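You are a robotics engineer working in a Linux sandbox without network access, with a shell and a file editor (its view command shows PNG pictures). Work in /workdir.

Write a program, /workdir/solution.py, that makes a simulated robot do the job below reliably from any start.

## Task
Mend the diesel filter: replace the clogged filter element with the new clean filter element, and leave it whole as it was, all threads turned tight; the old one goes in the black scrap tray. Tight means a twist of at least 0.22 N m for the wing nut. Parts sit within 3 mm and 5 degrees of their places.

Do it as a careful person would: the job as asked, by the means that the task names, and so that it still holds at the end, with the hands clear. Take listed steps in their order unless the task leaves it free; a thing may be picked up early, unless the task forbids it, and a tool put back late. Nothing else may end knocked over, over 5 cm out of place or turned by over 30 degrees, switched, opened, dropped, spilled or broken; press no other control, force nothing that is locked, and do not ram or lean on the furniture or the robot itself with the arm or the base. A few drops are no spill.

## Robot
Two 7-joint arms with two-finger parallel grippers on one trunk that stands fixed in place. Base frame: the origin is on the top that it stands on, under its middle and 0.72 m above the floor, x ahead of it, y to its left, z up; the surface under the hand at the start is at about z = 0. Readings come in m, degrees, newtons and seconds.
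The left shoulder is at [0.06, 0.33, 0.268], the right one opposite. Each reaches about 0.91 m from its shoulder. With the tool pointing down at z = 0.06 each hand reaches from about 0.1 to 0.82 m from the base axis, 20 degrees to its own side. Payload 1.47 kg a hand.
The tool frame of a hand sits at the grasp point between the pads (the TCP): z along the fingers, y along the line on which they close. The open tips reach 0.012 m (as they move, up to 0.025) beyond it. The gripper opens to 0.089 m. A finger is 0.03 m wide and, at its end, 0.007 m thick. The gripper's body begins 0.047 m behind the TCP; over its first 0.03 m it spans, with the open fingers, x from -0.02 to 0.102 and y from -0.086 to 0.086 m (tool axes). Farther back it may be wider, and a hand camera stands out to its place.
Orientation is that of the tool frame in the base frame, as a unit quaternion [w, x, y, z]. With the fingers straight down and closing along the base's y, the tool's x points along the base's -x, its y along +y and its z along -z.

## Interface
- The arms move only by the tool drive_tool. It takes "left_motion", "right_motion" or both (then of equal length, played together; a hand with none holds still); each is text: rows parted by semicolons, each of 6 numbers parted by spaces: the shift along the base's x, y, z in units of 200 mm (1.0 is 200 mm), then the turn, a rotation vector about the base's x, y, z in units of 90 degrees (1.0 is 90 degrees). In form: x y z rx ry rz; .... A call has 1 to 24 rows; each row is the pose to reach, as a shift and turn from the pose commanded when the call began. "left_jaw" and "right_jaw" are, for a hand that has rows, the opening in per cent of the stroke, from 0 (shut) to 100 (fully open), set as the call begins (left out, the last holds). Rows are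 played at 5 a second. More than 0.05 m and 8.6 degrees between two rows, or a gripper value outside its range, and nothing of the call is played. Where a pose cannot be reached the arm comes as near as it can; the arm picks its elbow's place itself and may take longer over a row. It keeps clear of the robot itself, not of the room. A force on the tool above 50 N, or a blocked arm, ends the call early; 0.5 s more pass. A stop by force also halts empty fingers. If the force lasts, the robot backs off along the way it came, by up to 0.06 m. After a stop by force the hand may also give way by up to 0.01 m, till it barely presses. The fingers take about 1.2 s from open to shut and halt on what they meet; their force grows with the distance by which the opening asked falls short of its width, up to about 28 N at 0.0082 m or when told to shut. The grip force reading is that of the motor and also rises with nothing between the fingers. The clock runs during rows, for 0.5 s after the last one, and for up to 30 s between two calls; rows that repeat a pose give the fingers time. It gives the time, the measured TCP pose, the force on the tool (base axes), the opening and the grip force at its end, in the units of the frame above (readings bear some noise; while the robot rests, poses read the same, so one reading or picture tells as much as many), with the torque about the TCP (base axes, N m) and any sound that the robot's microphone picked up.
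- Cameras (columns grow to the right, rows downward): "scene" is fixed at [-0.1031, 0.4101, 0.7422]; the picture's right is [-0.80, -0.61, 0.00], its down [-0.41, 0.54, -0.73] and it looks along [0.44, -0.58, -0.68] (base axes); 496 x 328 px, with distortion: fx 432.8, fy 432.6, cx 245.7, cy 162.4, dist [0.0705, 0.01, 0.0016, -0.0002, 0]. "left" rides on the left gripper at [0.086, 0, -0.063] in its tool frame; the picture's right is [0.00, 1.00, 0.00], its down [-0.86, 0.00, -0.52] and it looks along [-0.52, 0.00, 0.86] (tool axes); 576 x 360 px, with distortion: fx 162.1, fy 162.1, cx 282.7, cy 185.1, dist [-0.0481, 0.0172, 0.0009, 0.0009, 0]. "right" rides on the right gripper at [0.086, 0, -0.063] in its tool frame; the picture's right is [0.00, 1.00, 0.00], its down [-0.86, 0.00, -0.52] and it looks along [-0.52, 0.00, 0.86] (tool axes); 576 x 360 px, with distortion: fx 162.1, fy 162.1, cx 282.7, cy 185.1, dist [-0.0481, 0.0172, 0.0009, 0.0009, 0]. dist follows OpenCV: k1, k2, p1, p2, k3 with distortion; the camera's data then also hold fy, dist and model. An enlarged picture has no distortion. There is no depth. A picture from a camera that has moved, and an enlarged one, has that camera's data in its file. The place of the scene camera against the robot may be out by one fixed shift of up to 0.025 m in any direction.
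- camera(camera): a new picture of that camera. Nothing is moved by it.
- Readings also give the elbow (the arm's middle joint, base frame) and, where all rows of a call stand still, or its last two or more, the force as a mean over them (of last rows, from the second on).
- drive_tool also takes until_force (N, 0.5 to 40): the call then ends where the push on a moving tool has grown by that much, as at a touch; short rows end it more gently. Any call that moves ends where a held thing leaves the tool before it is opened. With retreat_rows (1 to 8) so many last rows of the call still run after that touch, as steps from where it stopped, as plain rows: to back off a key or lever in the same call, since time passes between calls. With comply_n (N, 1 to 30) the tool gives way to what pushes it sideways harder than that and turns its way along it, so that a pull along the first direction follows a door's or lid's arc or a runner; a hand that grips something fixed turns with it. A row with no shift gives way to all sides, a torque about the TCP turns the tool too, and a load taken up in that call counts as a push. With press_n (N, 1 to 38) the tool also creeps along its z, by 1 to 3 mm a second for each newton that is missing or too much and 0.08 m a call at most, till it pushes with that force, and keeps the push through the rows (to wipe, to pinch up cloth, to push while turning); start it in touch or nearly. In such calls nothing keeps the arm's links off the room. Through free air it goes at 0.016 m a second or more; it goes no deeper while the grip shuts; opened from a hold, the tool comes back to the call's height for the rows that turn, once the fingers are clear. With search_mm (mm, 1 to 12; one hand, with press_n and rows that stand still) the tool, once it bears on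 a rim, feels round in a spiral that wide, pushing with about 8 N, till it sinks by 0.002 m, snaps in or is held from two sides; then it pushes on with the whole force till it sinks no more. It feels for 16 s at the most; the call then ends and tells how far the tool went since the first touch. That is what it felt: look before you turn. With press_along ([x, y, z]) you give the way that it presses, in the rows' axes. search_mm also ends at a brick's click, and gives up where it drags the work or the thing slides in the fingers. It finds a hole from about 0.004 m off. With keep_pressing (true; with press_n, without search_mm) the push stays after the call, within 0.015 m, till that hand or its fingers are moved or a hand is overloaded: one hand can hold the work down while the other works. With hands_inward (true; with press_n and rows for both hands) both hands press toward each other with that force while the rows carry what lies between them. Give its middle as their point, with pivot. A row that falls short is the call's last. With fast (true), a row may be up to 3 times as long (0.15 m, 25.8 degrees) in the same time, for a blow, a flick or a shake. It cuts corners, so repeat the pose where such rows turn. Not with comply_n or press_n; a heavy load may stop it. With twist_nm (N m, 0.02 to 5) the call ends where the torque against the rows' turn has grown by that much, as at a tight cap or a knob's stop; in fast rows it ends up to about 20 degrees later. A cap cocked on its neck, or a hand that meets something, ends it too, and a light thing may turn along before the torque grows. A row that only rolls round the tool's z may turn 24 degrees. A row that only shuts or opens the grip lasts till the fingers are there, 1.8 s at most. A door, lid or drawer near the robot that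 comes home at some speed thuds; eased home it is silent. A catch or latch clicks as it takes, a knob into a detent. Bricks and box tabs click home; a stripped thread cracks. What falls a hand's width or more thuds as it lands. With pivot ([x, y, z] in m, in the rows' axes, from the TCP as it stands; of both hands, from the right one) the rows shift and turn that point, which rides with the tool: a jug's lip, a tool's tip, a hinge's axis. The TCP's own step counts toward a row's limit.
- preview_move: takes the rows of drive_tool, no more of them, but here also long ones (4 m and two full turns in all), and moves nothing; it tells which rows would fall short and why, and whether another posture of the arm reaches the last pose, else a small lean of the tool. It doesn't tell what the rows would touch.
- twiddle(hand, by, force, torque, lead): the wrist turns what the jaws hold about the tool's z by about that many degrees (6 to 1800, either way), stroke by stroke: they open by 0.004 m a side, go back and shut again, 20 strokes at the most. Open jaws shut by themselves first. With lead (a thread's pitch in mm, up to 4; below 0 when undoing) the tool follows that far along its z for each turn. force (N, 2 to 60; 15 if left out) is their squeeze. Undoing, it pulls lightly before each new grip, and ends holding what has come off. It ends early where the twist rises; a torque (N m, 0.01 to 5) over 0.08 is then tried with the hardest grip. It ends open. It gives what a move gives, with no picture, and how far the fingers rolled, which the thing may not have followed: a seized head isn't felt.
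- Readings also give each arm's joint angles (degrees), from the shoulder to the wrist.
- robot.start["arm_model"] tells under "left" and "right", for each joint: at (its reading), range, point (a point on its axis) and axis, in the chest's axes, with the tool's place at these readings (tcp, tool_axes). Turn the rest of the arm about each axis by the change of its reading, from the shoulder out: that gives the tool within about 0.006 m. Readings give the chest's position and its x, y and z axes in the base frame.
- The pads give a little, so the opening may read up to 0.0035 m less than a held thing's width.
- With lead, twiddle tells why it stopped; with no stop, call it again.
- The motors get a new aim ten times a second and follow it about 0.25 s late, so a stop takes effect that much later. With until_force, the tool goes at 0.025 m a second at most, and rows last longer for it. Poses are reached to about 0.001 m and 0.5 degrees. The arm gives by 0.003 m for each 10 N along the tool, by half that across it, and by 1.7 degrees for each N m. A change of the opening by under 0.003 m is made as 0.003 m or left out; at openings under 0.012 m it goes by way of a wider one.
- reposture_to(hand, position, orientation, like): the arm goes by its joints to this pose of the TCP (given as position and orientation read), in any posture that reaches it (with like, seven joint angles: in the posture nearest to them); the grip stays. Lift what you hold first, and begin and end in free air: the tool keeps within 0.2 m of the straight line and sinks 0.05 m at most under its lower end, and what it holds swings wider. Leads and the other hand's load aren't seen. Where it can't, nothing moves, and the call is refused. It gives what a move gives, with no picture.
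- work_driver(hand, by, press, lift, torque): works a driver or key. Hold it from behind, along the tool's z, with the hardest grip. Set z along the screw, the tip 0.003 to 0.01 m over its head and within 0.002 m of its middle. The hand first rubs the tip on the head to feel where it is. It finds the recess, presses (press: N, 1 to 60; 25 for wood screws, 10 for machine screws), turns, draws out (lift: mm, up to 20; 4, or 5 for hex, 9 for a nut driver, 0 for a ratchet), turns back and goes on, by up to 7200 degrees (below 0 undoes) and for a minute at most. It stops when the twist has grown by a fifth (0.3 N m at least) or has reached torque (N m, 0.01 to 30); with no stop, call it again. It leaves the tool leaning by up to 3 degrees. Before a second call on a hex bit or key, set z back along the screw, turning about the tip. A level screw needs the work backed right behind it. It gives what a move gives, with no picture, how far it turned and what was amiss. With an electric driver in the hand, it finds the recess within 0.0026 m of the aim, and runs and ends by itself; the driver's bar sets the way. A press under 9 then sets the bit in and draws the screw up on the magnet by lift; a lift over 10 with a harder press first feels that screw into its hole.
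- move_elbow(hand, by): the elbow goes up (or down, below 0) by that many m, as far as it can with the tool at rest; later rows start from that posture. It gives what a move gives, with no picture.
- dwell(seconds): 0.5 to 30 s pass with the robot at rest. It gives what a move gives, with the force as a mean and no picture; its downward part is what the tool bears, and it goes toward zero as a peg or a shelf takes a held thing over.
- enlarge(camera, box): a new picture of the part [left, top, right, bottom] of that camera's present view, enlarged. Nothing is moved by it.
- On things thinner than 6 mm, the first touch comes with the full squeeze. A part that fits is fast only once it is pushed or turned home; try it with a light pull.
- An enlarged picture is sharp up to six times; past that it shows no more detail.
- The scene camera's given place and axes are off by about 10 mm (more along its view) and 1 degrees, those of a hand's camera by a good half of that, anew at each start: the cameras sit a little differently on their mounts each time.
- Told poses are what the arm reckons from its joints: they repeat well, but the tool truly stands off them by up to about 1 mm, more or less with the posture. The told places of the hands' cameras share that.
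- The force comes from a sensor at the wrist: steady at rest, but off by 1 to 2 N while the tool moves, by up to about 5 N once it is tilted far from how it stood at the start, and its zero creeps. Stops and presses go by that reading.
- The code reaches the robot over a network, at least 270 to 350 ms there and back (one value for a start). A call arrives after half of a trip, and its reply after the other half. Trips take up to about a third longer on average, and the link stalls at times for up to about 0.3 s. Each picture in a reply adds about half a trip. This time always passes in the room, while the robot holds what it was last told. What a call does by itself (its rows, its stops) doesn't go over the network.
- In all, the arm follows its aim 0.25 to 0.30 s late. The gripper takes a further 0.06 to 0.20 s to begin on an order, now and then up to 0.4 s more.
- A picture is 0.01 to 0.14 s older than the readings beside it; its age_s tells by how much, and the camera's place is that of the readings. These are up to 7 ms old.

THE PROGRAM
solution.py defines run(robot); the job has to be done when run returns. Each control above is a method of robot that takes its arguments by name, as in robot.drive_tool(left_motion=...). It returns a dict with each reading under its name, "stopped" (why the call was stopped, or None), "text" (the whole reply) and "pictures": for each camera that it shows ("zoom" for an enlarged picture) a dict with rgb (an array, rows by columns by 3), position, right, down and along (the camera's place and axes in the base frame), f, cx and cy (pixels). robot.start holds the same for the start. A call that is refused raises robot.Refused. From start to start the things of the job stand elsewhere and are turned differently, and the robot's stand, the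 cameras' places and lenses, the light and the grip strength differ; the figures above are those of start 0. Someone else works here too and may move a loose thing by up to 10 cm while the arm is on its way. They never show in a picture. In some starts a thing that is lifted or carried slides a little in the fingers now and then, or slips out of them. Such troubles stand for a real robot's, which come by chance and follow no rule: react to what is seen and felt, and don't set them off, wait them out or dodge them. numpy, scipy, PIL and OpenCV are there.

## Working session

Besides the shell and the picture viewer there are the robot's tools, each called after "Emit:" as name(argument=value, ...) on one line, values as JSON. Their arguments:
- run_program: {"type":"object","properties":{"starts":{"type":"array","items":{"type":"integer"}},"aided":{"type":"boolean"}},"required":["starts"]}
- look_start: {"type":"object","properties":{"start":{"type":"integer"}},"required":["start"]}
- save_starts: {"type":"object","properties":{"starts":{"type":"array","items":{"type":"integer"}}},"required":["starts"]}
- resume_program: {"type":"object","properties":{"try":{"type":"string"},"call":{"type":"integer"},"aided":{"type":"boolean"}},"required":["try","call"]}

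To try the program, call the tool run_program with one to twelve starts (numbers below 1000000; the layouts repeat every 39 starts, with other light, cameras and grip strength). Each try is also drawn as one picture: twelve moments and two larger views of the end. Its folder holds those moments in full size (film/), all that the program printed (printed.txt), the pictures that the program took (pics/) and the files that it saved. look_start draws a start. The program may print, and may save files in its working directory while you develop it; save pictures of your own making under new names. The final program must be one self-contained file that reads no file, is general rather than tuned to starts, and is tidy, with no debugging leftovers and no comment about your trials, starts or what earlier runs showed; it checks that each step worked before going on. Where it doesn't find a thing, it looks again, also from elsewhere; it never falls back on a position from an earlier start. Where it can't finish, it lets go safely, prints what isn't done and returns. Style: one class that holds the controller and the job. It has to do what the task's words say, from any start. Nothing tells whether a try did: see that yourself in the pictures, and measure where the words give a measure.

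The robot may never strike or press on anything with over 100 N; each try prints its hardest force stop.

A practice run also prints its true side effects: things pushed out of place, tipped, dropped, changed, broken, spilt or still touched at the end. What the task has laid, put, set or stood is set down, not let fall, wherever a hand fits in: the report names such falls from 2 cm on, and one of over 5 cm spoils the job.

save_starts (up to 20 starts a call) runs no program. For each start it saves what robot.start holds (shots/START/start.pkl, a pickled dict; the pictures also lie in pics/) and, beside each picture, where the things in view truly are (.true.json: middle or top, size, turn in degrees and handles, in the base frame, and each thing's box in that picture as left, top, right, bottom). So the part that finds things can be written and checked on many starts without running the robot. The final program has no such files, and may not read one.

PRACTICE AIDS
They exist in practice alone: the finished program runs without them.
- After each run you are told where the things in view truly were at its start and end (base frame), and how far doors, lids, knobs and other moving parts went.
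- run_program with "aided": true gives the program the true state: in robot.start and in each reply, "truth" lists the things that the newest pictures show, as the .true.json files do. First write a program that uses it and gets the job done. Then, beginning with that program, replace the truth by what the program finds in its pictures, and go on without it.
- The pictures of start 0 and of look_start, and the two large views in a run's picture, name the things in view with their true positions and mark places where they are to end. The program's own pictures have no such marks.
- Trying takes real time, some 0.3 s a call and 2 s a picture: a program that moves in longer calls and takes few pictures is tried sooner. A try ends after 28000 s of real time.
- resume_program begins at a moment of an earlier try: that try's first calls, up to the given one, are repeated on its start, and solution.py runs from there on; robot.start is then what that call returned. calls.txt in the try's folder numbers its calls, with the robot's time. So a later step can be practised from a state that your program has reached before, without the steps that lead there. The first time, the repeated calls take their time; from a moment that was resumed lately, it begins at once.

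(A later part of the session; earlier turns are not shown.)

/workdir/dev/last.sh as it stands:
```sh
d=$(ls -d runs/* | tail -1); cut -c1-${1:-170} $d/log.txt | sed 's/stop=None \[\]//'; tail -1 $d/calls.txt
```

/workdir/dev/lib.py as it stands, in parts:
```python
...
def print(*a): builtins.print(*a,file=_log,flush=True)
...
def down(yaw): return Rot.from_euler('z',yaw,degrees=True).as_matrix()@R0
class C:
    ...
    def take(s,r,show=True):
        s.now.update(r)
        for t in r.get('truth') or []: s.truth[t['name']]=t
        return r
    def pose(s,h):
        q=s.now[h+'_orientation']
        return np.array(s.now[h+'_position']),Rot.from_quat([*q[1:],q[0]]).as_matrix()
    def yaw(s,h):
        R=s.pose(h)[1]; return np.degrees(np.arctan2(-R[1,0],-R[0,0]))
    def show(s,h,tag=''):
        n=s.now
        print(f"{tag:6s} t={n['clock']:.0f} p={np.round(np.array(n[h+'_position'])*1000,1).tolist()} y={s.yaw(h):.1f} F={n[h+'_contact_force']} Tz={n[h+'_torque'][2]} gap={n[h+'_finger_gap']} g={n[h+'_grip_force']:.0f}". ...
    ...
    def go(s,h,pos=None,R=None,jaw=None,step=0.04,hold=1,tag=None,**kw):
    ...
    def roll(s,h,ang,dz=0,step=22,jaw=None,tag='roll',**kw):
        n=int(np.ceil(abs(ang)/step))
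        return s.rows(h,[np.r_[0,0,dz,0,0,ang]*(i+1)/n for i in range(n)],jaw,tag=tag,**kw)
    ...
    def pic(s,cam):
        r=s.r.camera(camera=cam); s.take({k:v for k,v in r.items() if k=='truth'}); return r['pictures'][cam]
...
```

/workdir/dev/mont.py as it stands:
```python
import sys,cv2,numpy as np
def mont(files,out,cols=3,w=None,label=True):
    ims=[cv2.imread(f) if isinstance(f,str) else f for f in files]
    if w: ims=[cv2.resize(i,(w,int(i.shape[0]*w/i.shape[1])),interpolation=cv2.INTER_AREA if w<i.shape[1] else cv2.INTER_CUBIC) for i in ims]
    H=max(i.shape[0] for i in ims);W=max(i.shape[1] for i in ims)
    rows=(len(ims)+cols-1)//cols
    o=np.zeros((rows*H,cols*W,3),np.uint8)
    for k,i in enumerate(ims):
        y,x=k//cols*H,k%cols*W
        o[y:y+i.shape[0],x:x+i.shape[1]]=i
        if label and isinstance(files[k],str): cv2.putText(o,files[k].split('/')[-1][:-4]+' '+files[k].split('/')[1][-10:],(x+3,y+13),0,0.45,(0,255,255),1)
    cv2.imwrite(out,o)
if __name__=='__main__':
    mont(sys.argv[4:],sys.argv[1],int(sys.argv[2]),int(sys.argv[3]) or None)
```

```bash
cd /workdir; sh dev/last.sh 250; d=$(ls -d runs/* | tail -1); python3 dev/mont.py dev/m.png 4 300 $(ls $d/pics/*.png | grep -v 000_ | tail -8)
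```

```text
st0    t=329 p=[196.9 2.2 168.7] y=-150.0 F=[0.6 0.1 0.1] Tz=0.02 gap=0.0179 g=28 
pull   t=331 p=[196.9 2.2 168.7] y=-149.9 F=[1.4 2.4 -4.6] Tz=-0.02 gap=0.0179 g=28 
   TRUE wing nut [0.197, 0.002, 0.153] -150.0 0 [0.142, 0.165]
st1    t=341 p=[197.0 2.3 167.8] y=-149.8 F=[0.6 0.2 0.2] Tz=-0.01 gap=0.0179 g=28 
pull   t=343 p=[197.0 2.3 167.9] y=-149.9 F=[1.3 1.6 -5.6] Tz=0.0 gap=0.0179 g=28 
   TRUE wing nut [0.197, 0.002, 0.153] 30.0 0 [0.141, 0.164]
st2    t=353 p=[196.8 2.3 167.5] y=-149.9 F=[0.7 -0.1 0.4] Tz=0.04 gap=0.0179 g=27 
st3    t=362 p=[197.0 2.2 166.9] y=-150.0 F=[0.7 0.4 0.4] Tz=0.03 gap=0.0179 g=28 
st4    t=371 p=[196.9 2.1 166.5] y=-150.2 F=[0.0 0.4 0.3] Tz=0.0 gap=0.0179 g=28 
st5    t=380 p=[197.0 2.2 165.4] y=-149.9 F=[0.3 0.1 0.4] Tz=0.05 gap=0.0179 g=28 
st6    t=389 p=[197.1 2.2 165.1] y=-150.2 F=[3.0 1.8 0.2] Tz=0.03 gap=0.0179 g=28 
st7    t=398 p=[197.1 2.1 164.3] y=-150.5 F=[2.7 1.8 0.0] Tz=0.04 gap=0.0179 g=28 
st8    t=407 p=[197.0 2.2 163.7] y=-150.1 F=[0.1 -0.6 0.6] Tz=0.02 gap=0.0179 g=28 
st9    t=417 p=[196.7 1.9 163.2] y=-150.1 F=[0.6 0.8 0.0] Tz=-0.02 gap=0.0179 g=27 
st10   t=426 p=[197.1 2.3 162.6] y=-150.1 F=[3.0 2.5 0.1] Tz=0.03 gap=0.0179 g=28 
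   TRUE wing nut [0.197, 0.002, 0.147] -151.0 0 [0.136, 0.159]
st11   t=435 p=[197.0 2.3 162.2] y=-149.9 F=[3.2 1.6 0.2] Tz=0.13 gap=0.0179 g=28 
   TRUE wing nut [0.197, 0.002, 0.147] 29.0 0 [0.135, 0.158]
st12   t=443 p=[197.1 2.1 161.8] y=-1.6 F=[0.9 -0.2 0.2] Tz=-0.25 gap=0.0168 g=28 stopped in row 8 (right hand): the torque grew by the amount asked; the commanded pose is now the measured one ('stopped in row 8 (right hand)', 'the torque grew by the
   TRUE wing nut [0.197, 0.002, 0.147] 18.0 0 [0.135, 0.158]
clock: 442.7
left_position: [0.3498, 0.3498, 0.3993]
left_orientation: [0.0, 0.0, 1.0, 0.0]
left_contact_force: [0.2, -0.4, -0.2]
left_torque: [0.06, 0.04, 0.0]
left_finger_gap: 0.0888
left_grip_force: 0.1
left_joint angles: [65.0, -50.8, -35.8, 116.8, -28.1, 106.0, -147.8]
left_elbow: [0.0031, 0.52
tight  t=445 p=[196.8 2.1 161.8] y=-4.0 F=[-0.1 0.2 0.3] Tz=0.19 gap=0.0168 g=28 
tight  t=447 p=[196.9 2.1 161.8] y=-6.7 F=[0.9 -0.6 0.3] Tz=0.15 gap=0.0168 g=28 
tight  t=448 p=[196.9 2.1 161.8] y=-9.5 F=[1.0 0.4 0.1] Tz=0.33 gap=0.0168 g=28 
   TRUE filter bowl [0.197, 0.002, 0.076] -107.0 0 [0.0, 0.152]
   TRUE wing nut [0.197, 0.002, 0.147] 14.0 0 [0.135, 0.158]
tight  t=451 p=[196.9 2.1 161.8] y=-12.4 F=[0.7 -0.1 0.2] Tz=0.3 gap=0.0173 g=28 
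tight  t=453 p=[196.9 2.1 161.8] y=-15.3 F=[0.9 -0.4 0.1] Tz=0.56 gap=0.0173 g=28 
tight  t=454 p=[196.9 2.1 161.8] y=-18.2 F=[0.7 -0.7 0.5] Tz=0.67 gap=0.0173 g=28 
   TRUE filter bowl [0.197, 0.002, 0.076] -107.0 0 [0.0, 0.152]
   TRUE wing nut [0.197, 0.002, 0.147] 6.0 0 [0.135, 0.158]
tight  t=457 p=[196.9 2.1 161.8] y=-21.1 F=[1.4 -0.5 0.3] Tz=0.51 gap=0.0173 g=28 
tight  t=458 p=[196.9 2.1 161.8] y=-24.0 F=[1.0 -1.0 0.9] Tz=0.79 gap=0.0177 g=28 
tight  t=460 p=[196.9 2.1 161.8] y=-26.9 F=[0.9 -0.2 0.3] Tz=0.59 gap=0.0177 g=28 
   TRUE filter bowl [0.197, 0.002, 0.076] -107.0 0 [0.0, 0.152]
   TRUE wing nut [0.197, 0.002, 0.147] -3.0 0 [0.135, 0.158]
tight  t=462 p=[196.7 2.2 161.9] y=-30.0 F=[1.0 -0.2 0.2] Tz=0.64 gap=0.0177 g=28 
tight  t=464 p=[196.6 2.2 161.9] y=-33.0 F=[0.5 -0.9 1.1] Tz=0.82 gap=0.0177 g=28 
tight  t=466 p=[196.7 2.2 161.9] y=-36.2 F=[1.6 -0.1 0.0] Tz=0.49 gap=0.0177 g=28 
   TRUE filter bowl [0.197, 0.002, 0.076] -110.0 0 [0.0, 0.152]
   TRUE wing nut [0.197, 0.002, 0.147] -12.0 0 [0.135, 0.158]
tight  t=468 p=[196.4 2.3 161.9] y=-38.9 F=[1.2 -0.8 0.6] Tz=0.77 gap=0.0177 g=28 
tight  t=470 p=[196.2 2.5 161.9] y=-42.2 F=[-0.2 -0.2 0.3] Tz=0.76 gap=0.0177 g=28 
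207 470.2 s drive_tool
```

View /workdir/dev/m.png

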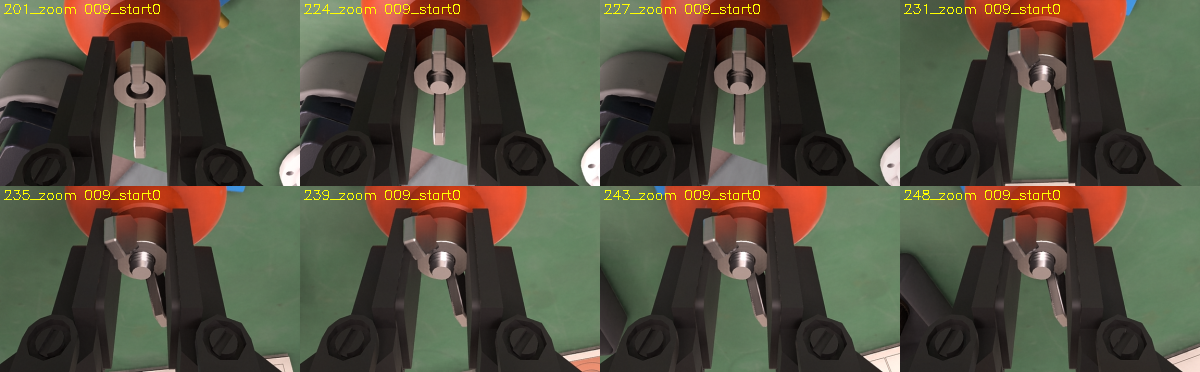

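```bash
cd /workdir; cat > dev/e1.py <<'E'
def run(robot):
    c=C(robot); h='right'
    b=np.array(c.truth['wing nut']['centre'])
    c.go('left',[0.3,0.35,0.4])
    def prev(h,poses):
        p,R=c.cmd[h]; y0=c.yaw(h)
        txt='; '.join(' '.join('%.5f'%v for v in np.r_[(np.array(P)-p)/0.2,0,0,(y-y0)/90]) for P,y in poses)
        try:
            r=robot.preview_move(**{h+'_motion':txt}); print({k:v for k,v in r.items() if k not in('truth',)})
        except robot.Refused as e: print('REF',e)
    prev(h,[([b[0],b[1],0.3],0),([b[0],b[1],0.16],0)])
    prev(h,[([b[0],b[1],0.3],-90),([b[0],b[1],0.16],-90),([b[0],b[1],0.16],-150),([b[0],b[1],0.16],-210),([b[0],b[1],0.16],-270),([b[0],b[1],0.16],-330)])
    prev(h,[([0.3,0.3,0.3],0),([0.3,0.4,0.3],0),([0.3,0.5,0.3],0)])
    r=c.go(h,[b[0]+0.1,b[1],0.35],down(-150),tag='a'); print(c.now['right_joint angles'],r["right joints allow a turn about the tool's z of"])
    for z in (0.27,0.19):
        r=c.go(h,[b[0],b[1],z],tag='a'); print(c.now['right_joint angles'],r["right joints allow a turn about the tool's z of"])
    c.pic('scene'); c.pic(h)
    r=c.roll(h,170); print(c.now['right_joint angles']);c.pic('scene')
    r=c.roll(h,-300); print(c.now['right_joint angles']);c.pic('scene')
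    r=robot.dwell(seconds=1); print(r['text'][-400:])
E
cat dev/lib.py dev/e1.py > solution.py; python3 dev/mont.py dev/s.png 7 250 $(for s in $(seq 12 38); do echo shots/$s/pics/000_scene.png; done)
```

```text
(no output)
```

Emit:
run_program(starts=[2], aided=true)

```text
start 2: the program ran to its end; ended at 23 s after 14 calls; force stops 0; side effects: none; picture: runs/010_start2/film.png
truly, at the start (base frame, m): filter bowl middle [0.135, -0.161, 0.076], turned -150.0 degrees; clean filter element middle [0.088, 0.077, 0.038], turned -137.0 degrees; filter lid middle [0.135, -0.161, 0.091], turned -150.0 degrees; wing nut middle [0.135, -0.161, 0.147], turned -150.0 degrees; scrap top [0.258, -0.456, 0.004], turned -94.0 degrees; black scrap tray middle [0.258, -0.456, 0.02], turned -94.0 degrees; leaflet middle [0.512, -0.275, 0.133], turned -104.0 degrees
truly, at the end (base frame, m): filter bowl middle [0.135, -0.161, 0.076], turned -150.0 degrees; clean filter element middle [0.088, 0.077, 0.038], turned -137.0 degrees; filter lid middle [0.135, -0.161, 0.091], turned -150.0 degrees; wing nut middle [0.135, -0.161, 0.147], turned -150.0 degrees; scrap top [0.258, -0.456, 0.004], turned -94.0 degrees; black scrap tray middle [0.258, -0.456, 0.02], turned -94.0 degrees; leaflet middle [0.512, -0.275, 0.133], turned -104.0 degrees
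```

```bash
cd /workdir; sh dev/last.sh 1200; d=$(ls -d runs/* | tail -1); python3 dev/mont.py dev/m.png 4 400 $(ls $d/pics/*.png | grep -v 000_ | tail -8)
```

```text
{'stopped': None, 'text': "right hand would fall short: row 1, 2 (row 1: the arm would meet the robot's body; short by 0.037 m and 0.0 degrees; another posture of the arm reaches the last pose)", 'right hand would fall short': "row 1, 2 (row 1: the arm would meet the robot's body; short by 0.037 m and 0.0 degrees; another posture of the arm reaches the last pose)", 'pictures': {}}
{'stopped': None, 'text': 'right hand would fall short: row 2, 3, 4, 5, 6 (row 2: joint 1, 2 at its end (1 is at the shoulder); short by 0.085 m and 0.0 degrees; another posture of the arm reaches the last pose)', 'right hand would fall short': 'row 2, 3, 4, 5, 6 (row 2: joint 1, 2 at its end (1 is at the shoulder); short by 0.085 m and 0.0 degrees; another posture of the arm reaches the last pose)', 'pictures': {}}
{'stopped': None, 'text': 'right hand would fall short: row 1, 2, 3 (row 1: joint 7 at its end (1 is at the shoulder); short by 0.276 m and 0.0 degrees; no clear posture reaches the last pose from here)', 'right hand would fall short': 'row 1, 2, 3 (row 1: joint 7 at its end (1 is at the shoulder); short by 0.276 m and 0.0 degrees; no clear posture reaches the last pose from here)', 'pictures': {}}
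a      t=11 p=[235.2 -161.2 350.1] y=-150.2 F=[0.1 -0.1 0.0] Tz=-0.01 gap=0.0887 g=0 
[-155.9, -103.9, -7.2, 116.4, -28.9, 165.7, 147.8] [0.0, -40.0]
a      t=12 p=[135.2 -160.9 269.9] y=-150.1 F=[0.4 0.0 0.3] Tz=0.0 gap=0.0887 g=0 
[-159.1, -115.5, -18.1, 141.3, -34.8, 150.7, 147.8] [40.0, -320.0]
a      t=14 p=[134.7 -161.0 244.7] y=-150.1 F=[0.2 -0.1 0.3] Tz=0.0 gap=0.0887 g=0 
[-175.4, -115.9, -26.3, 147.7, -41.4, 143.1, 131.6] [40.0, -300.0]
roll   t=17 p=[134.2 -161.1 245.4] y=20.0 F=[0.2 0.0 0.0] Tz=-0.01 gap=0.0887 g=0 
[-175.4, -115.8, -26.0, 147.8, -41.4, 143.0, -38.5]
roll   t=20 p=[135.4 -159.6 244.8] y=166.1 F=[0.3 0.0 0.2] Tz=-0.01 gap=0.0887 g=0 
[-175.9, -115.5, -26.7, 147.6, -41.8, 142.8, 174.8]
 [0.002, 0.993, -0.12, 0.001]
right_contact_force: [-0.1, 0.2, 0.1]
right_mean force: [0.15, -0.01, 0.11]
right_torque: [-0.02, -0.01, -0.01]
right_finger_gap: 0.0887
right_grip_force: 0.1
right_joint angles: [-175.9, -115.5, -26.7, 147.6, -41.8, 142.9, 174.6]
right_elbow: [0.3419, -0.2862, 0.1842]
chest position: [-0.0, -0.0, 0.2678]
chest axes: [[1.0, 0.0, 0.0], [0.0, 1.0, 0.0], [0.0, 0.0, 1.0]]
14 22.7 s dwell
```

View /workdir/dev/m.png

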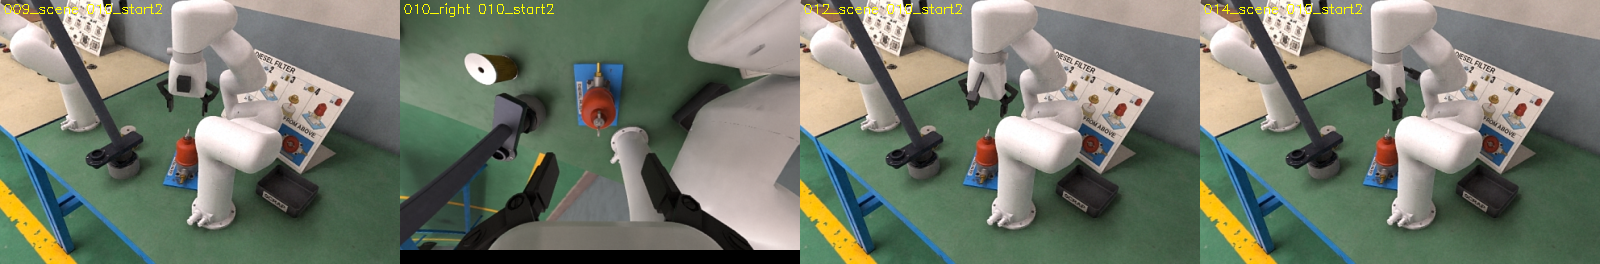

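View /workdir/dev/s.png

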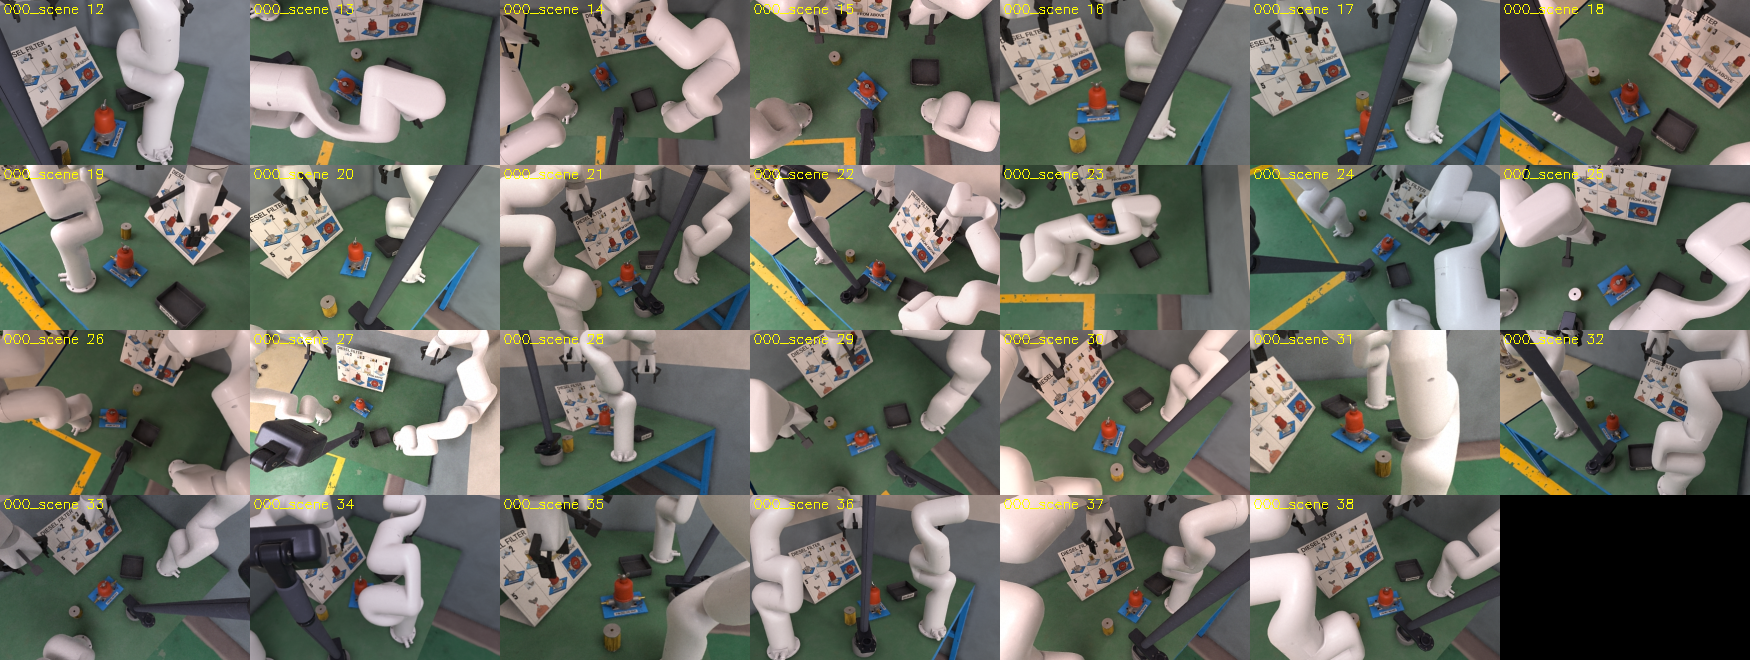

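```bash
cd /workdir; python3 - <<'E'
import pickle,numpy as np
for s in range(39):
    st=pickle.load(open(f'shots/{s}/start.pkl','rb'))
    f=lambda v:' '.join('%4.0f'%x for x in v)
    g=lambda v:' '.join('%5.2f'%x for x in v)
    print('%2d'%s,'L',f(st['left_joint angles']),'e',g(st['left_elbow']),'| R',f(st['right_joint angles']),'e',g(st['right_elbow']), [int(st['pictures'][c]['f']) for c in ('left','right')])
E
```

```text
 0 L   76  -31  -32  112  -16   95 -133 e  0.06  0.45  0.54 | R   62  -24  -22  111   -9   92 -139 e  0.04 -0.41  0.56 [162, 162]
 1 L   55    0    2   87    0   93 -123 e  0.09  0.28  0.56 | R  -53  -24   16  122    6   81  140 e  0.03 -0.26  0.56 [162, 162]
 2 L   45   -1   11   90    0   91 -124 e  0.08  0.29  0.56 | R  -53  -23   13  111    5   91  139 e  0.03 -0.27  0.56 [162, 162]
 3 L   44  -16    4  107    1   89 -133 e  0.03  0.35  0.56 | R   64  -37  -25  120  -15   94 -138 e  0.02 -0.46  0.53 [162, 162]
 4 L   53  -23  -16  117   -6   85 -141 e  0.03  0.39  0.56 | R   64  -35  -25  119  -14   93 -138 e  0.02 -0.46  0.54 [162, 162]
 5 L   39    0    6   90    0   90 -135 e  0.10  0.29  0.56 | R  -73  -17   40   99   11   94  147 e  0.08 -0.28  0.56 [162, 162]
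 6 L   40    2    6   90   -0   88 -133 e  0.10  0.29  0.56 | R  -66  -26   33  112   14   90  144 e  0.05 -0.24  0.55 [162, 162]
 7 L   32   11   10   90   -2   79 -138 e  0.15  0.27  0.55 | R  -54  -36   28  115   16   97  151 e  0.00 -0.21  0.53 [162, 162]
 8 L   50  -35  -28  128  -16   84 -152 e -0.00  0.45  0.53 | R   41  -18    6  108    2   89 -134 e  0.03 -0.35  0.56 [162, 162]
 9 L   60  -22  -21  108   -8   92 -140 e  0.04  0.39  0.56 | R  107  -34  -82   91  -34   94 -155 e  0.16 -0.46  0.52 [162, 162]
10 L   39  -15    8  103    2   92 -133 e  0.04  0.34  0.56 | R   76  -47  -38  118  -28  101 -138 e  0.05 -0.52  0.50 [162, 162]
11 L   46  -12   -7  103   -2   89 -141 e  0.06  0.34  0.56 | R   62  -37  -25  128  -15   87 -138 e  0.01 -0.46  0.53 [162, 162]
12 L   47   -5    7   92    1   93 -127 e  0.07  0.31  0.56 | R  -55  -19   18  119    6   79  141 e  0.05 -0.28  0.56 [162, 162]
13 L   30    9   10   87   -2   84 -139 e  0.14  0.27  0.55 | R  -58  -32   29  124   15   85  146 e  0.02 -0.22  0.54 [162, 162]
14 L  -50  -37   23  129   14   86  148 e -0.01  0.21  0.53 | R   32   11   10   87   -2   82 -138 e  0.14 -0.27  0.55 [162, 162]
15 L   53  -23  -16  121   -6   82 -141 e  0.03  0.39  0.56 | R   64  -37  -25  120  -15   94 -138 e  0.02 -0.46  0.53 [162, 162]
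16 L   50   -2    6   89    0   93 -124 e  0.08  0.29  0.56 | R  -62  -30   32  118   16   88  146 e  0.03 -0.22  0.54 [162, 162]
17 L   44    4    5   98   -0   78 -131 e  0.11  0.28  0.56 | R  -62  -30   36  125   17   80  148 e  0.04 -0.22  0.54 [162, 162]
18 L  -44  -25   20  111    8   93  154 e  0.01  0.26  0.55 | R   42    2    5   90   -0   88 -133 e  0.10 -0.29  0.56 [162, 162]
19 L   45   -3   11   94    1   90 -125 e  0.08  0.30  0.56 | R  -57  -25   29  114   12   89  149 e  0.04 -0.24  0.55 [162, 162]
20 L   46    7    5   89   -1   84 -129 e  0.12  0.26  0.55 | R  -58  -29   20  126   10   81  138 e  0.02 -0.24  0.55 [162, 162]
21 L   51  -20  -14  114   -5   85 -142 e  0.04  0.38  0.56 | R   62  -38  -25  127  -15   88 -138 e  0.01 -0.47  0.53 [162, 162]
22 L   63  -25  -25  122  -11   81 -138 e  0.04  0.41  0.55 | R   80  -33  -46  122  -24   83 -139 e  0.07 -0.46  0.53 [162, 162]
23 L   45   -2   11   90    0   93 -125 e  0.08  0.29  0.56 | R  -55  -32   28  114   14   94  151 e  0.01 -0.22  0.54 [162, 162]
24 L   67  -38  -26  116  -16   98 -136 e  0.02  0.47  0.53 | R   42  -18    5  111    2   87 -134 e  0.03 -0.35  0.56 [162, 162]
25 L   51   -3    5   93    0   90 -125 e  0.08  0.30  0.56 | R  -48  -37   19  121   12   94  148 e -0.02 -0.22  0.53 [162, 162]
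26 L  -48  -24   11  122    4   82  141 e  0.02  0.27  0.56 | R   40   -1    5   92    0   89 -135 e  0.09 -0.30  0.56 [162, 162]
27 L   73  -50  -35  115  -28  108 -140 e  0.03  0.53  0.49 | R  109  -38  -79   90  -37   96 -153 e  0.16 -0.48  0.51 [162, 162]
28 L   42    2    4   91   -0   87 -133 e  0.10  0.28  0.56 | R  -57  -30   30  127   15   80  147 e  0.02 -0.23  0.54 [162, 162]
29 L   65  -41  -26  124  -17   94 -136 e  0.01  0.48  0.52 | R    5    7   26   92   -3   82 -149 e  0.14 -0.30  0.55 [162, 162]
30 L   51  -20  -14  114   -4   85 -142 e  0.04  0.38  0.56 | R   64  -29  -25  119  -12   87 -138 e  0.04 -0.43  0.55 [162, 162]
31 L   33   13   10   80   -2   87 -137 e  0.15  0.26  0.54 | R  -61  -24   36  116   14   84  151 e  0.05 -0.24  0.55 [162, 162]
32 L  -61  -29   26  114   12   93  143 e  0.03  0.23  0.55 | R   27    8   13   84   -2   88 -141 e  0.14 -0.28  0.55 [162, 162]
33 L   68  -38  -27  118  -16   97 -136 e  0.03  0.47  0.53 | R   54  -18  -16  120   -5   77 -140 e  0.05 -0.37  0.56 [162, 162]
34 L   42    8   10   89   -2   83 -128 e  0.12  0.26  0.55 | R  -50  -46   24  129   17   94  148 e -0.04 -0.18  0.51 [162, 162]
35 L   49  -37  -27  124  -16   89 -153 e -0.01  0.45  0.53 | R   36  -10    4  115    1   76 -141 e  0.06 -0.33  0.57 [162, 162]
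36 L   29   11   14   86   -2   84 -138 e  0.15  0.27  0.55 | R  -55  -26   31  119   13   84  153 e  0.03 -0.24  0.55 [162, 162]
37 L   45   -2   11   90    0   91 -124 e  0.08  0.29  0.56 | R  -62  -28   30  110   14   95  146 e  0.04 -0.23  0.55 [162, 162]
38 L   10   11   21   84   -4   85 -150 e  0.16  0.29  0.55 | R   64  -40  -24  120  -16   97 -138 e  0.01 -0.47  0.52 [162, 162]
```

```bash
cd /workdir; cat > dev/e1.py <<'E'
def fk(m,q):
    T=np.eye(4)
    for a,p,ax,qq in zip(m['at'],m['point'],m['axis'],q):
        R=Rot.from_rotvec(np.array(ax)/np.linalg.norm(ax)*np.radians(qq-a)).as_matrix(); M=np.eye(4); M[:3,:3]=R; M[:3,3]=p-R@p; T=T@M
    return T[:3,:3]@m['tcp']+T[:3,3]+[0,0,0.268], T[:3,:3]@np.array(m['tool_axes']).T
def run(robot):
    from scipy.optimize import least_squares
    c=C(robot); M=robot.start['arm_model']
    c.go('left',[0.3,0.35,0.4])
    h='right'; S=np.array([0.06,-0.33])
    def canon(P,j7):
        phi=np.degrees(np.arctan2(P[1]-S[1],P[0]-S[0])); yaw=phi-180-j7
        def f(x):
            p,R=fk(M[h],[phi,x[0],0,x[1],0,x[2],j7]); return np.r_[p-P,0.2*Rot.from_matrix(R@down(yaw).T).as_rotvec()]
        r=least_squares(f,[-20,110,90]); q=[phi,r.x[0],0,r.x[1],0,r.x[2],j7]
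        qu=Rot.from_matrix(down(yaw)).as_quat()
        print('canon',np.round(q),r.cost)
        r=c.take(robot.reposture_to(hand=h,position=list(P),orientation=[qu[3],*qu[:3]],like=[float(v) for v in q])); c.last=r; c.cmd[h]=c.pose(h); c.show(h,'rep'); print(c.now['right_joint angles'])
    def prev(poses):
        p,R=c.cmd[h]; y0=c.yaw(h)
        txt='; '.join(' '.join('%.5f'%v for v in np.r_[(np.array(P)-p)/0.2,0,0,y/90]) for P,y in poses)
        r=robot.preview_move(**{h+'_motion':txt}); return r['text'].replace('right hand would fall short: ','').replace(' (1 is at the shoulder)','')[:110]
    u=np.array([np.cos(0.7),np.sin(0.7)])
    canon([*(S+0.3*u),0.3],0)
    for z in (0.03,0.105,0.3):
        for j in (0,90,-90,140):
            print(z,j,prev([([*(S+0.3*u),z],-j)]+[([*(S+r*u),z],-j) for r in (0.24,0.22,0.2,0.18,0.16,0.14,0.12,0.1)]))
    for z in (0.03,0.105,0.3):
        print('far',z,prev([([*(S+r*u),z],0) for r in (0.6,0.62,0.64,0.66,0.68,0.7,0.72,0.74)]))
    canon([0.25,0,0.3],0)
    y0=c.yaw(h)
    for z in (0.03,0.083,0.16,0.3):
        for yaw in (-180,-90,0):
            print('pole',z,yaw,prev([([x,0,z],yaw-y0) for x in (0.22,0.2,0.18,0.16,0.14,0.12,0.1,0.08,0.06,0.04,0.02)]))
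    for P,j in (([0.25,0,0.42],-100),([0.25,-0.2,0.42],-140),([0.3,-0.1,0.42],0),([0.3,-0.1,0.42],90)):
        canon(P,j); c.pic(h)
E
cat dev/lib.py dev/e1.py > solution.py
```

```text
(no output)
```

Emit:
run_program(starts=[2], aided=true)

```text
start 2: the program ran to its end; ended at 29 s after 38 calls; force stops 0; side effects: none; picture: runs/011_start2/film.png
truly, at the start (base frame, m): filter bowl middle [0.135, -0.161, 0.076], turned -150.0 degrees; clean filter element middle [0.088, 0.077, 0.038], turned -137.0 degrees; filter lid middle [0.135, -0.161, 0.091], turned -150.0 degrees; wing nut middle [0.135, -0.161, 0.147], turned -150.0 degrees; scrap top [0.258, -0.456, 0.004], turned -94.0 degrees; black scrap tray middle [0.258, -0.456, 0.02], turned -94.0 degrees; leaflet middle [0.512, -0.275, 0.133], turned -104.0 degrees
truly, at the end (base frame, m): filter bowl middle [0.135, -0.161, 0.076], turned -150.0 degrees; clean filter element middle [0.088, 0.077, 0.038], turned -137.0 degrees; filter lid middle [0.135, -0.161, 0.091], turned -150.0 degrees; wing nut middle [0.135, -0.161, 0.147], turned -150.0 degrees; scrap top [0.258, -0.456, 0.004], turned -94.0 degrees; leaflet middle [0.512, -0.275, 0.133], turned -104.0 degrees
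```

```bash
cd /workdir; sh dev/last.sh 170; d=$(ls -d runs/* | tail -1); python3 dev/mont.py dev/m.png 2 0 $(ls $d/pics/*.png | grep -v 000_ | tail -8)
```

```text
canon [ 40. -35.   0. 137.   0.  79.   0.] 1.5442707004349629e-09
rep    t=7 p=[289.5 -136.6 299.6] y=-139.8 F=[0.2 -0.1 0.3] Tz=0.01 gap=0.0887 g=0 
[38.7, -35.4, 1.1, 136.7, 0.5, 78.7, -0.7]
0.03 0 row 6, 7, 8, 9 (row 6: joint 4 at its end; short by 0.02 m and 0.0 degrees; no clear posture reaches the last 
0.03 90 row 6, 7, 8, 9 (row 6: joint 4 at its end; short by 0.02 m and 0.0 degrees; no clear posture reaches the last 
0.03 -90 row 6, 7, 8, 9 (row 6: joint 4 at its end; short by 0.02 m and 0.0 degrees; no clear posture reaches the last 
0.03 140 row 5, 6, 7, 8, 9 (row 5: the arm would meet the robot's body; short by 0.016 m and 0.0 degrees; no clear post
0.105 0 row 8, 9 (row 8: joint 2, 4 at its end; short by 0.016 m and 0.0 degrees; no clear posture reaches the last po
0.105 90 row 7, 8, 9 (row 7: the arm would meet the robot's body; short by 0.012 m and 0.0 degrees; no clear posture re
0.105 -90 row 7, 8, 9 (row 7: the arm would meet the robot's body; short by 0.012 m and 0.0 degrees; no clear posture re
0.105 140 row 7, 8, 9 (row 7: joint 4, 7 at its end; short by 0.015 m and 0.0 degrees; no clear posture reaches the last
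0.3 0 every row is in reach
0.3 90 row 9 (row 9: the arm would meet the robot's body; short by 0.02 m and 0.0 degrees; no clear posture reaches t
0.3 -90 row 8, 9 (row 8: the arm would meet the robot's body; short by 0.006 m and 0.0 degrees; no clear posture reach
0.3 140 every row is in reach
far 0.03 row 8 (row 8: the arm is stretched; short by 0.015 m and 0.0 degrees; no clear posture reaches the last pose f
far 0.105 row 8 (row 8: the arm is stretched; short by 0.02 m and 0.0 degrees; no clear posture reaches the last pose fr
far 0.3 row 5, 6, 7, 8 (row 5: the arm is stretched; short by 0.017 m and 0.0 degrees; no clear posture reaches the la
canon [ 60. -19.   0. 124.   0.  75.   0.] 1.715150179511583e-09
rep    t=12 p=[249.8 1.2 299.9] y=-120.0 F=[0.5 0.2 0.4] Tz=-0.01 gap=0.0887 g=0 
[57.9, -18.6, 2.1, 123.8, 0.4, 75.1, -0.2]
pole 0.03 -180 row 9, 10, 11 (row 9: the arm would meet the robot's body; short by 0.011 m and 0.0 degrees; no clear posture 
pole 0.03 -90 row 7, 8, 9, 10, 11 (row 7: the arm would meet the robot's body; short by 0.018 m and 0.0 degrees; no clear po
pole 0.03 0 row 6, 7, 8, 9, 10, 11 (row 6: the arm would meet the robot's body; short by 0.004 m and 0.0 degrees; no clear
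pole 0.083 -180 row 10, 11 (row 10: the arm would meet the robot's body; short by 0.017 m and 0.0 degrees; no clear posture re
pole 0.083 -90 row 8, 9, 10, 11 (row 8: the arm would meet the robot's body; short by 0.013 m and 0.0 degrees; no clear postu
pole 0.083 0 row 7, 8, 9, 10, 11 (row 7: the arm would meet the robot's body; short by 0.01 m and 0.0 degrees; no clear pos
pole 0.16 -180 row 11 (row 11: the arm would meet the robot's body; short by 0.017 m and 0.0 degrees; no clear posture reache
pole 0.16 -90 row 9, 10, 11 (row 9: the arm would meet the robot's body; short by 0.014 m and 0.0 degrees; no clear posture 
pole 0.16 0 row 8, 9, 10, 11 (row 8: the arm would meet the robot's body; short by 0.01 m and 0.0 degrees; no clear postur
pole 0.3 -180 every row is in reach
pole 0.3 -90 row 11 (row 11: the arm would meet the robot's body; short by 0.016 m and 0.0 degrees; no clear posture reache
pole 0.3 0 row 10, 11 (row 10: the arm would meet the robot's body; short by 0.014 m and 0.0 degrees; no clear posture re
canon [  60.  -16.    0.  102.    0.   94. -100.] 5.474846704736574e-10
rep    t=19 p=[250.4 0.3 419.3] y=-19.9 F=[0.2 -0.1 0.2] Tz=-0.01 gap=0.0887 g=0 
[60.3, -16.3, -0.1, 102.1, -0.1, 94.0, -100.0]
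canon [  34.  -43.    0.  121.    0.  103. -140.] 1.1145578283184076e-09
rep    t=21 p=[250.3 -200.3 420.1] y=-5.6 F=[0.6 0.1 0.1] Tz=-0.01 gap=0.0887 g=0 
[33.2, -43.4, 0.6, 120.9, 0.4, 102.5, -140.7]
canon [ 44. -25.   0. 109.   0.  96.   0.] 2.1273496589758104e-09
rep    t=25 p=[300.1 -100.4 419.7] y=-136.1 F=[0.2 -0.3 0.2] Tz=0.01 gap=0.0887 g=0 
[43.0, -25.0, 0.6, 109.4, 0.1, 95.8, -0.4]
canon [ 44. -25.   0. 109.   0.  96.  90.] 2.1218752959458367e-09
rep    t=28 p=[299.7 -100.3 419.5] y=133.6 F=[0.4 -0.1 0.1] Tz=0.0 gap=0.0887 g=0 
[40.6, -25.1, 2.3, 109.5, 1.0, 95.7, 89.1]
38 28.7 s camera
```

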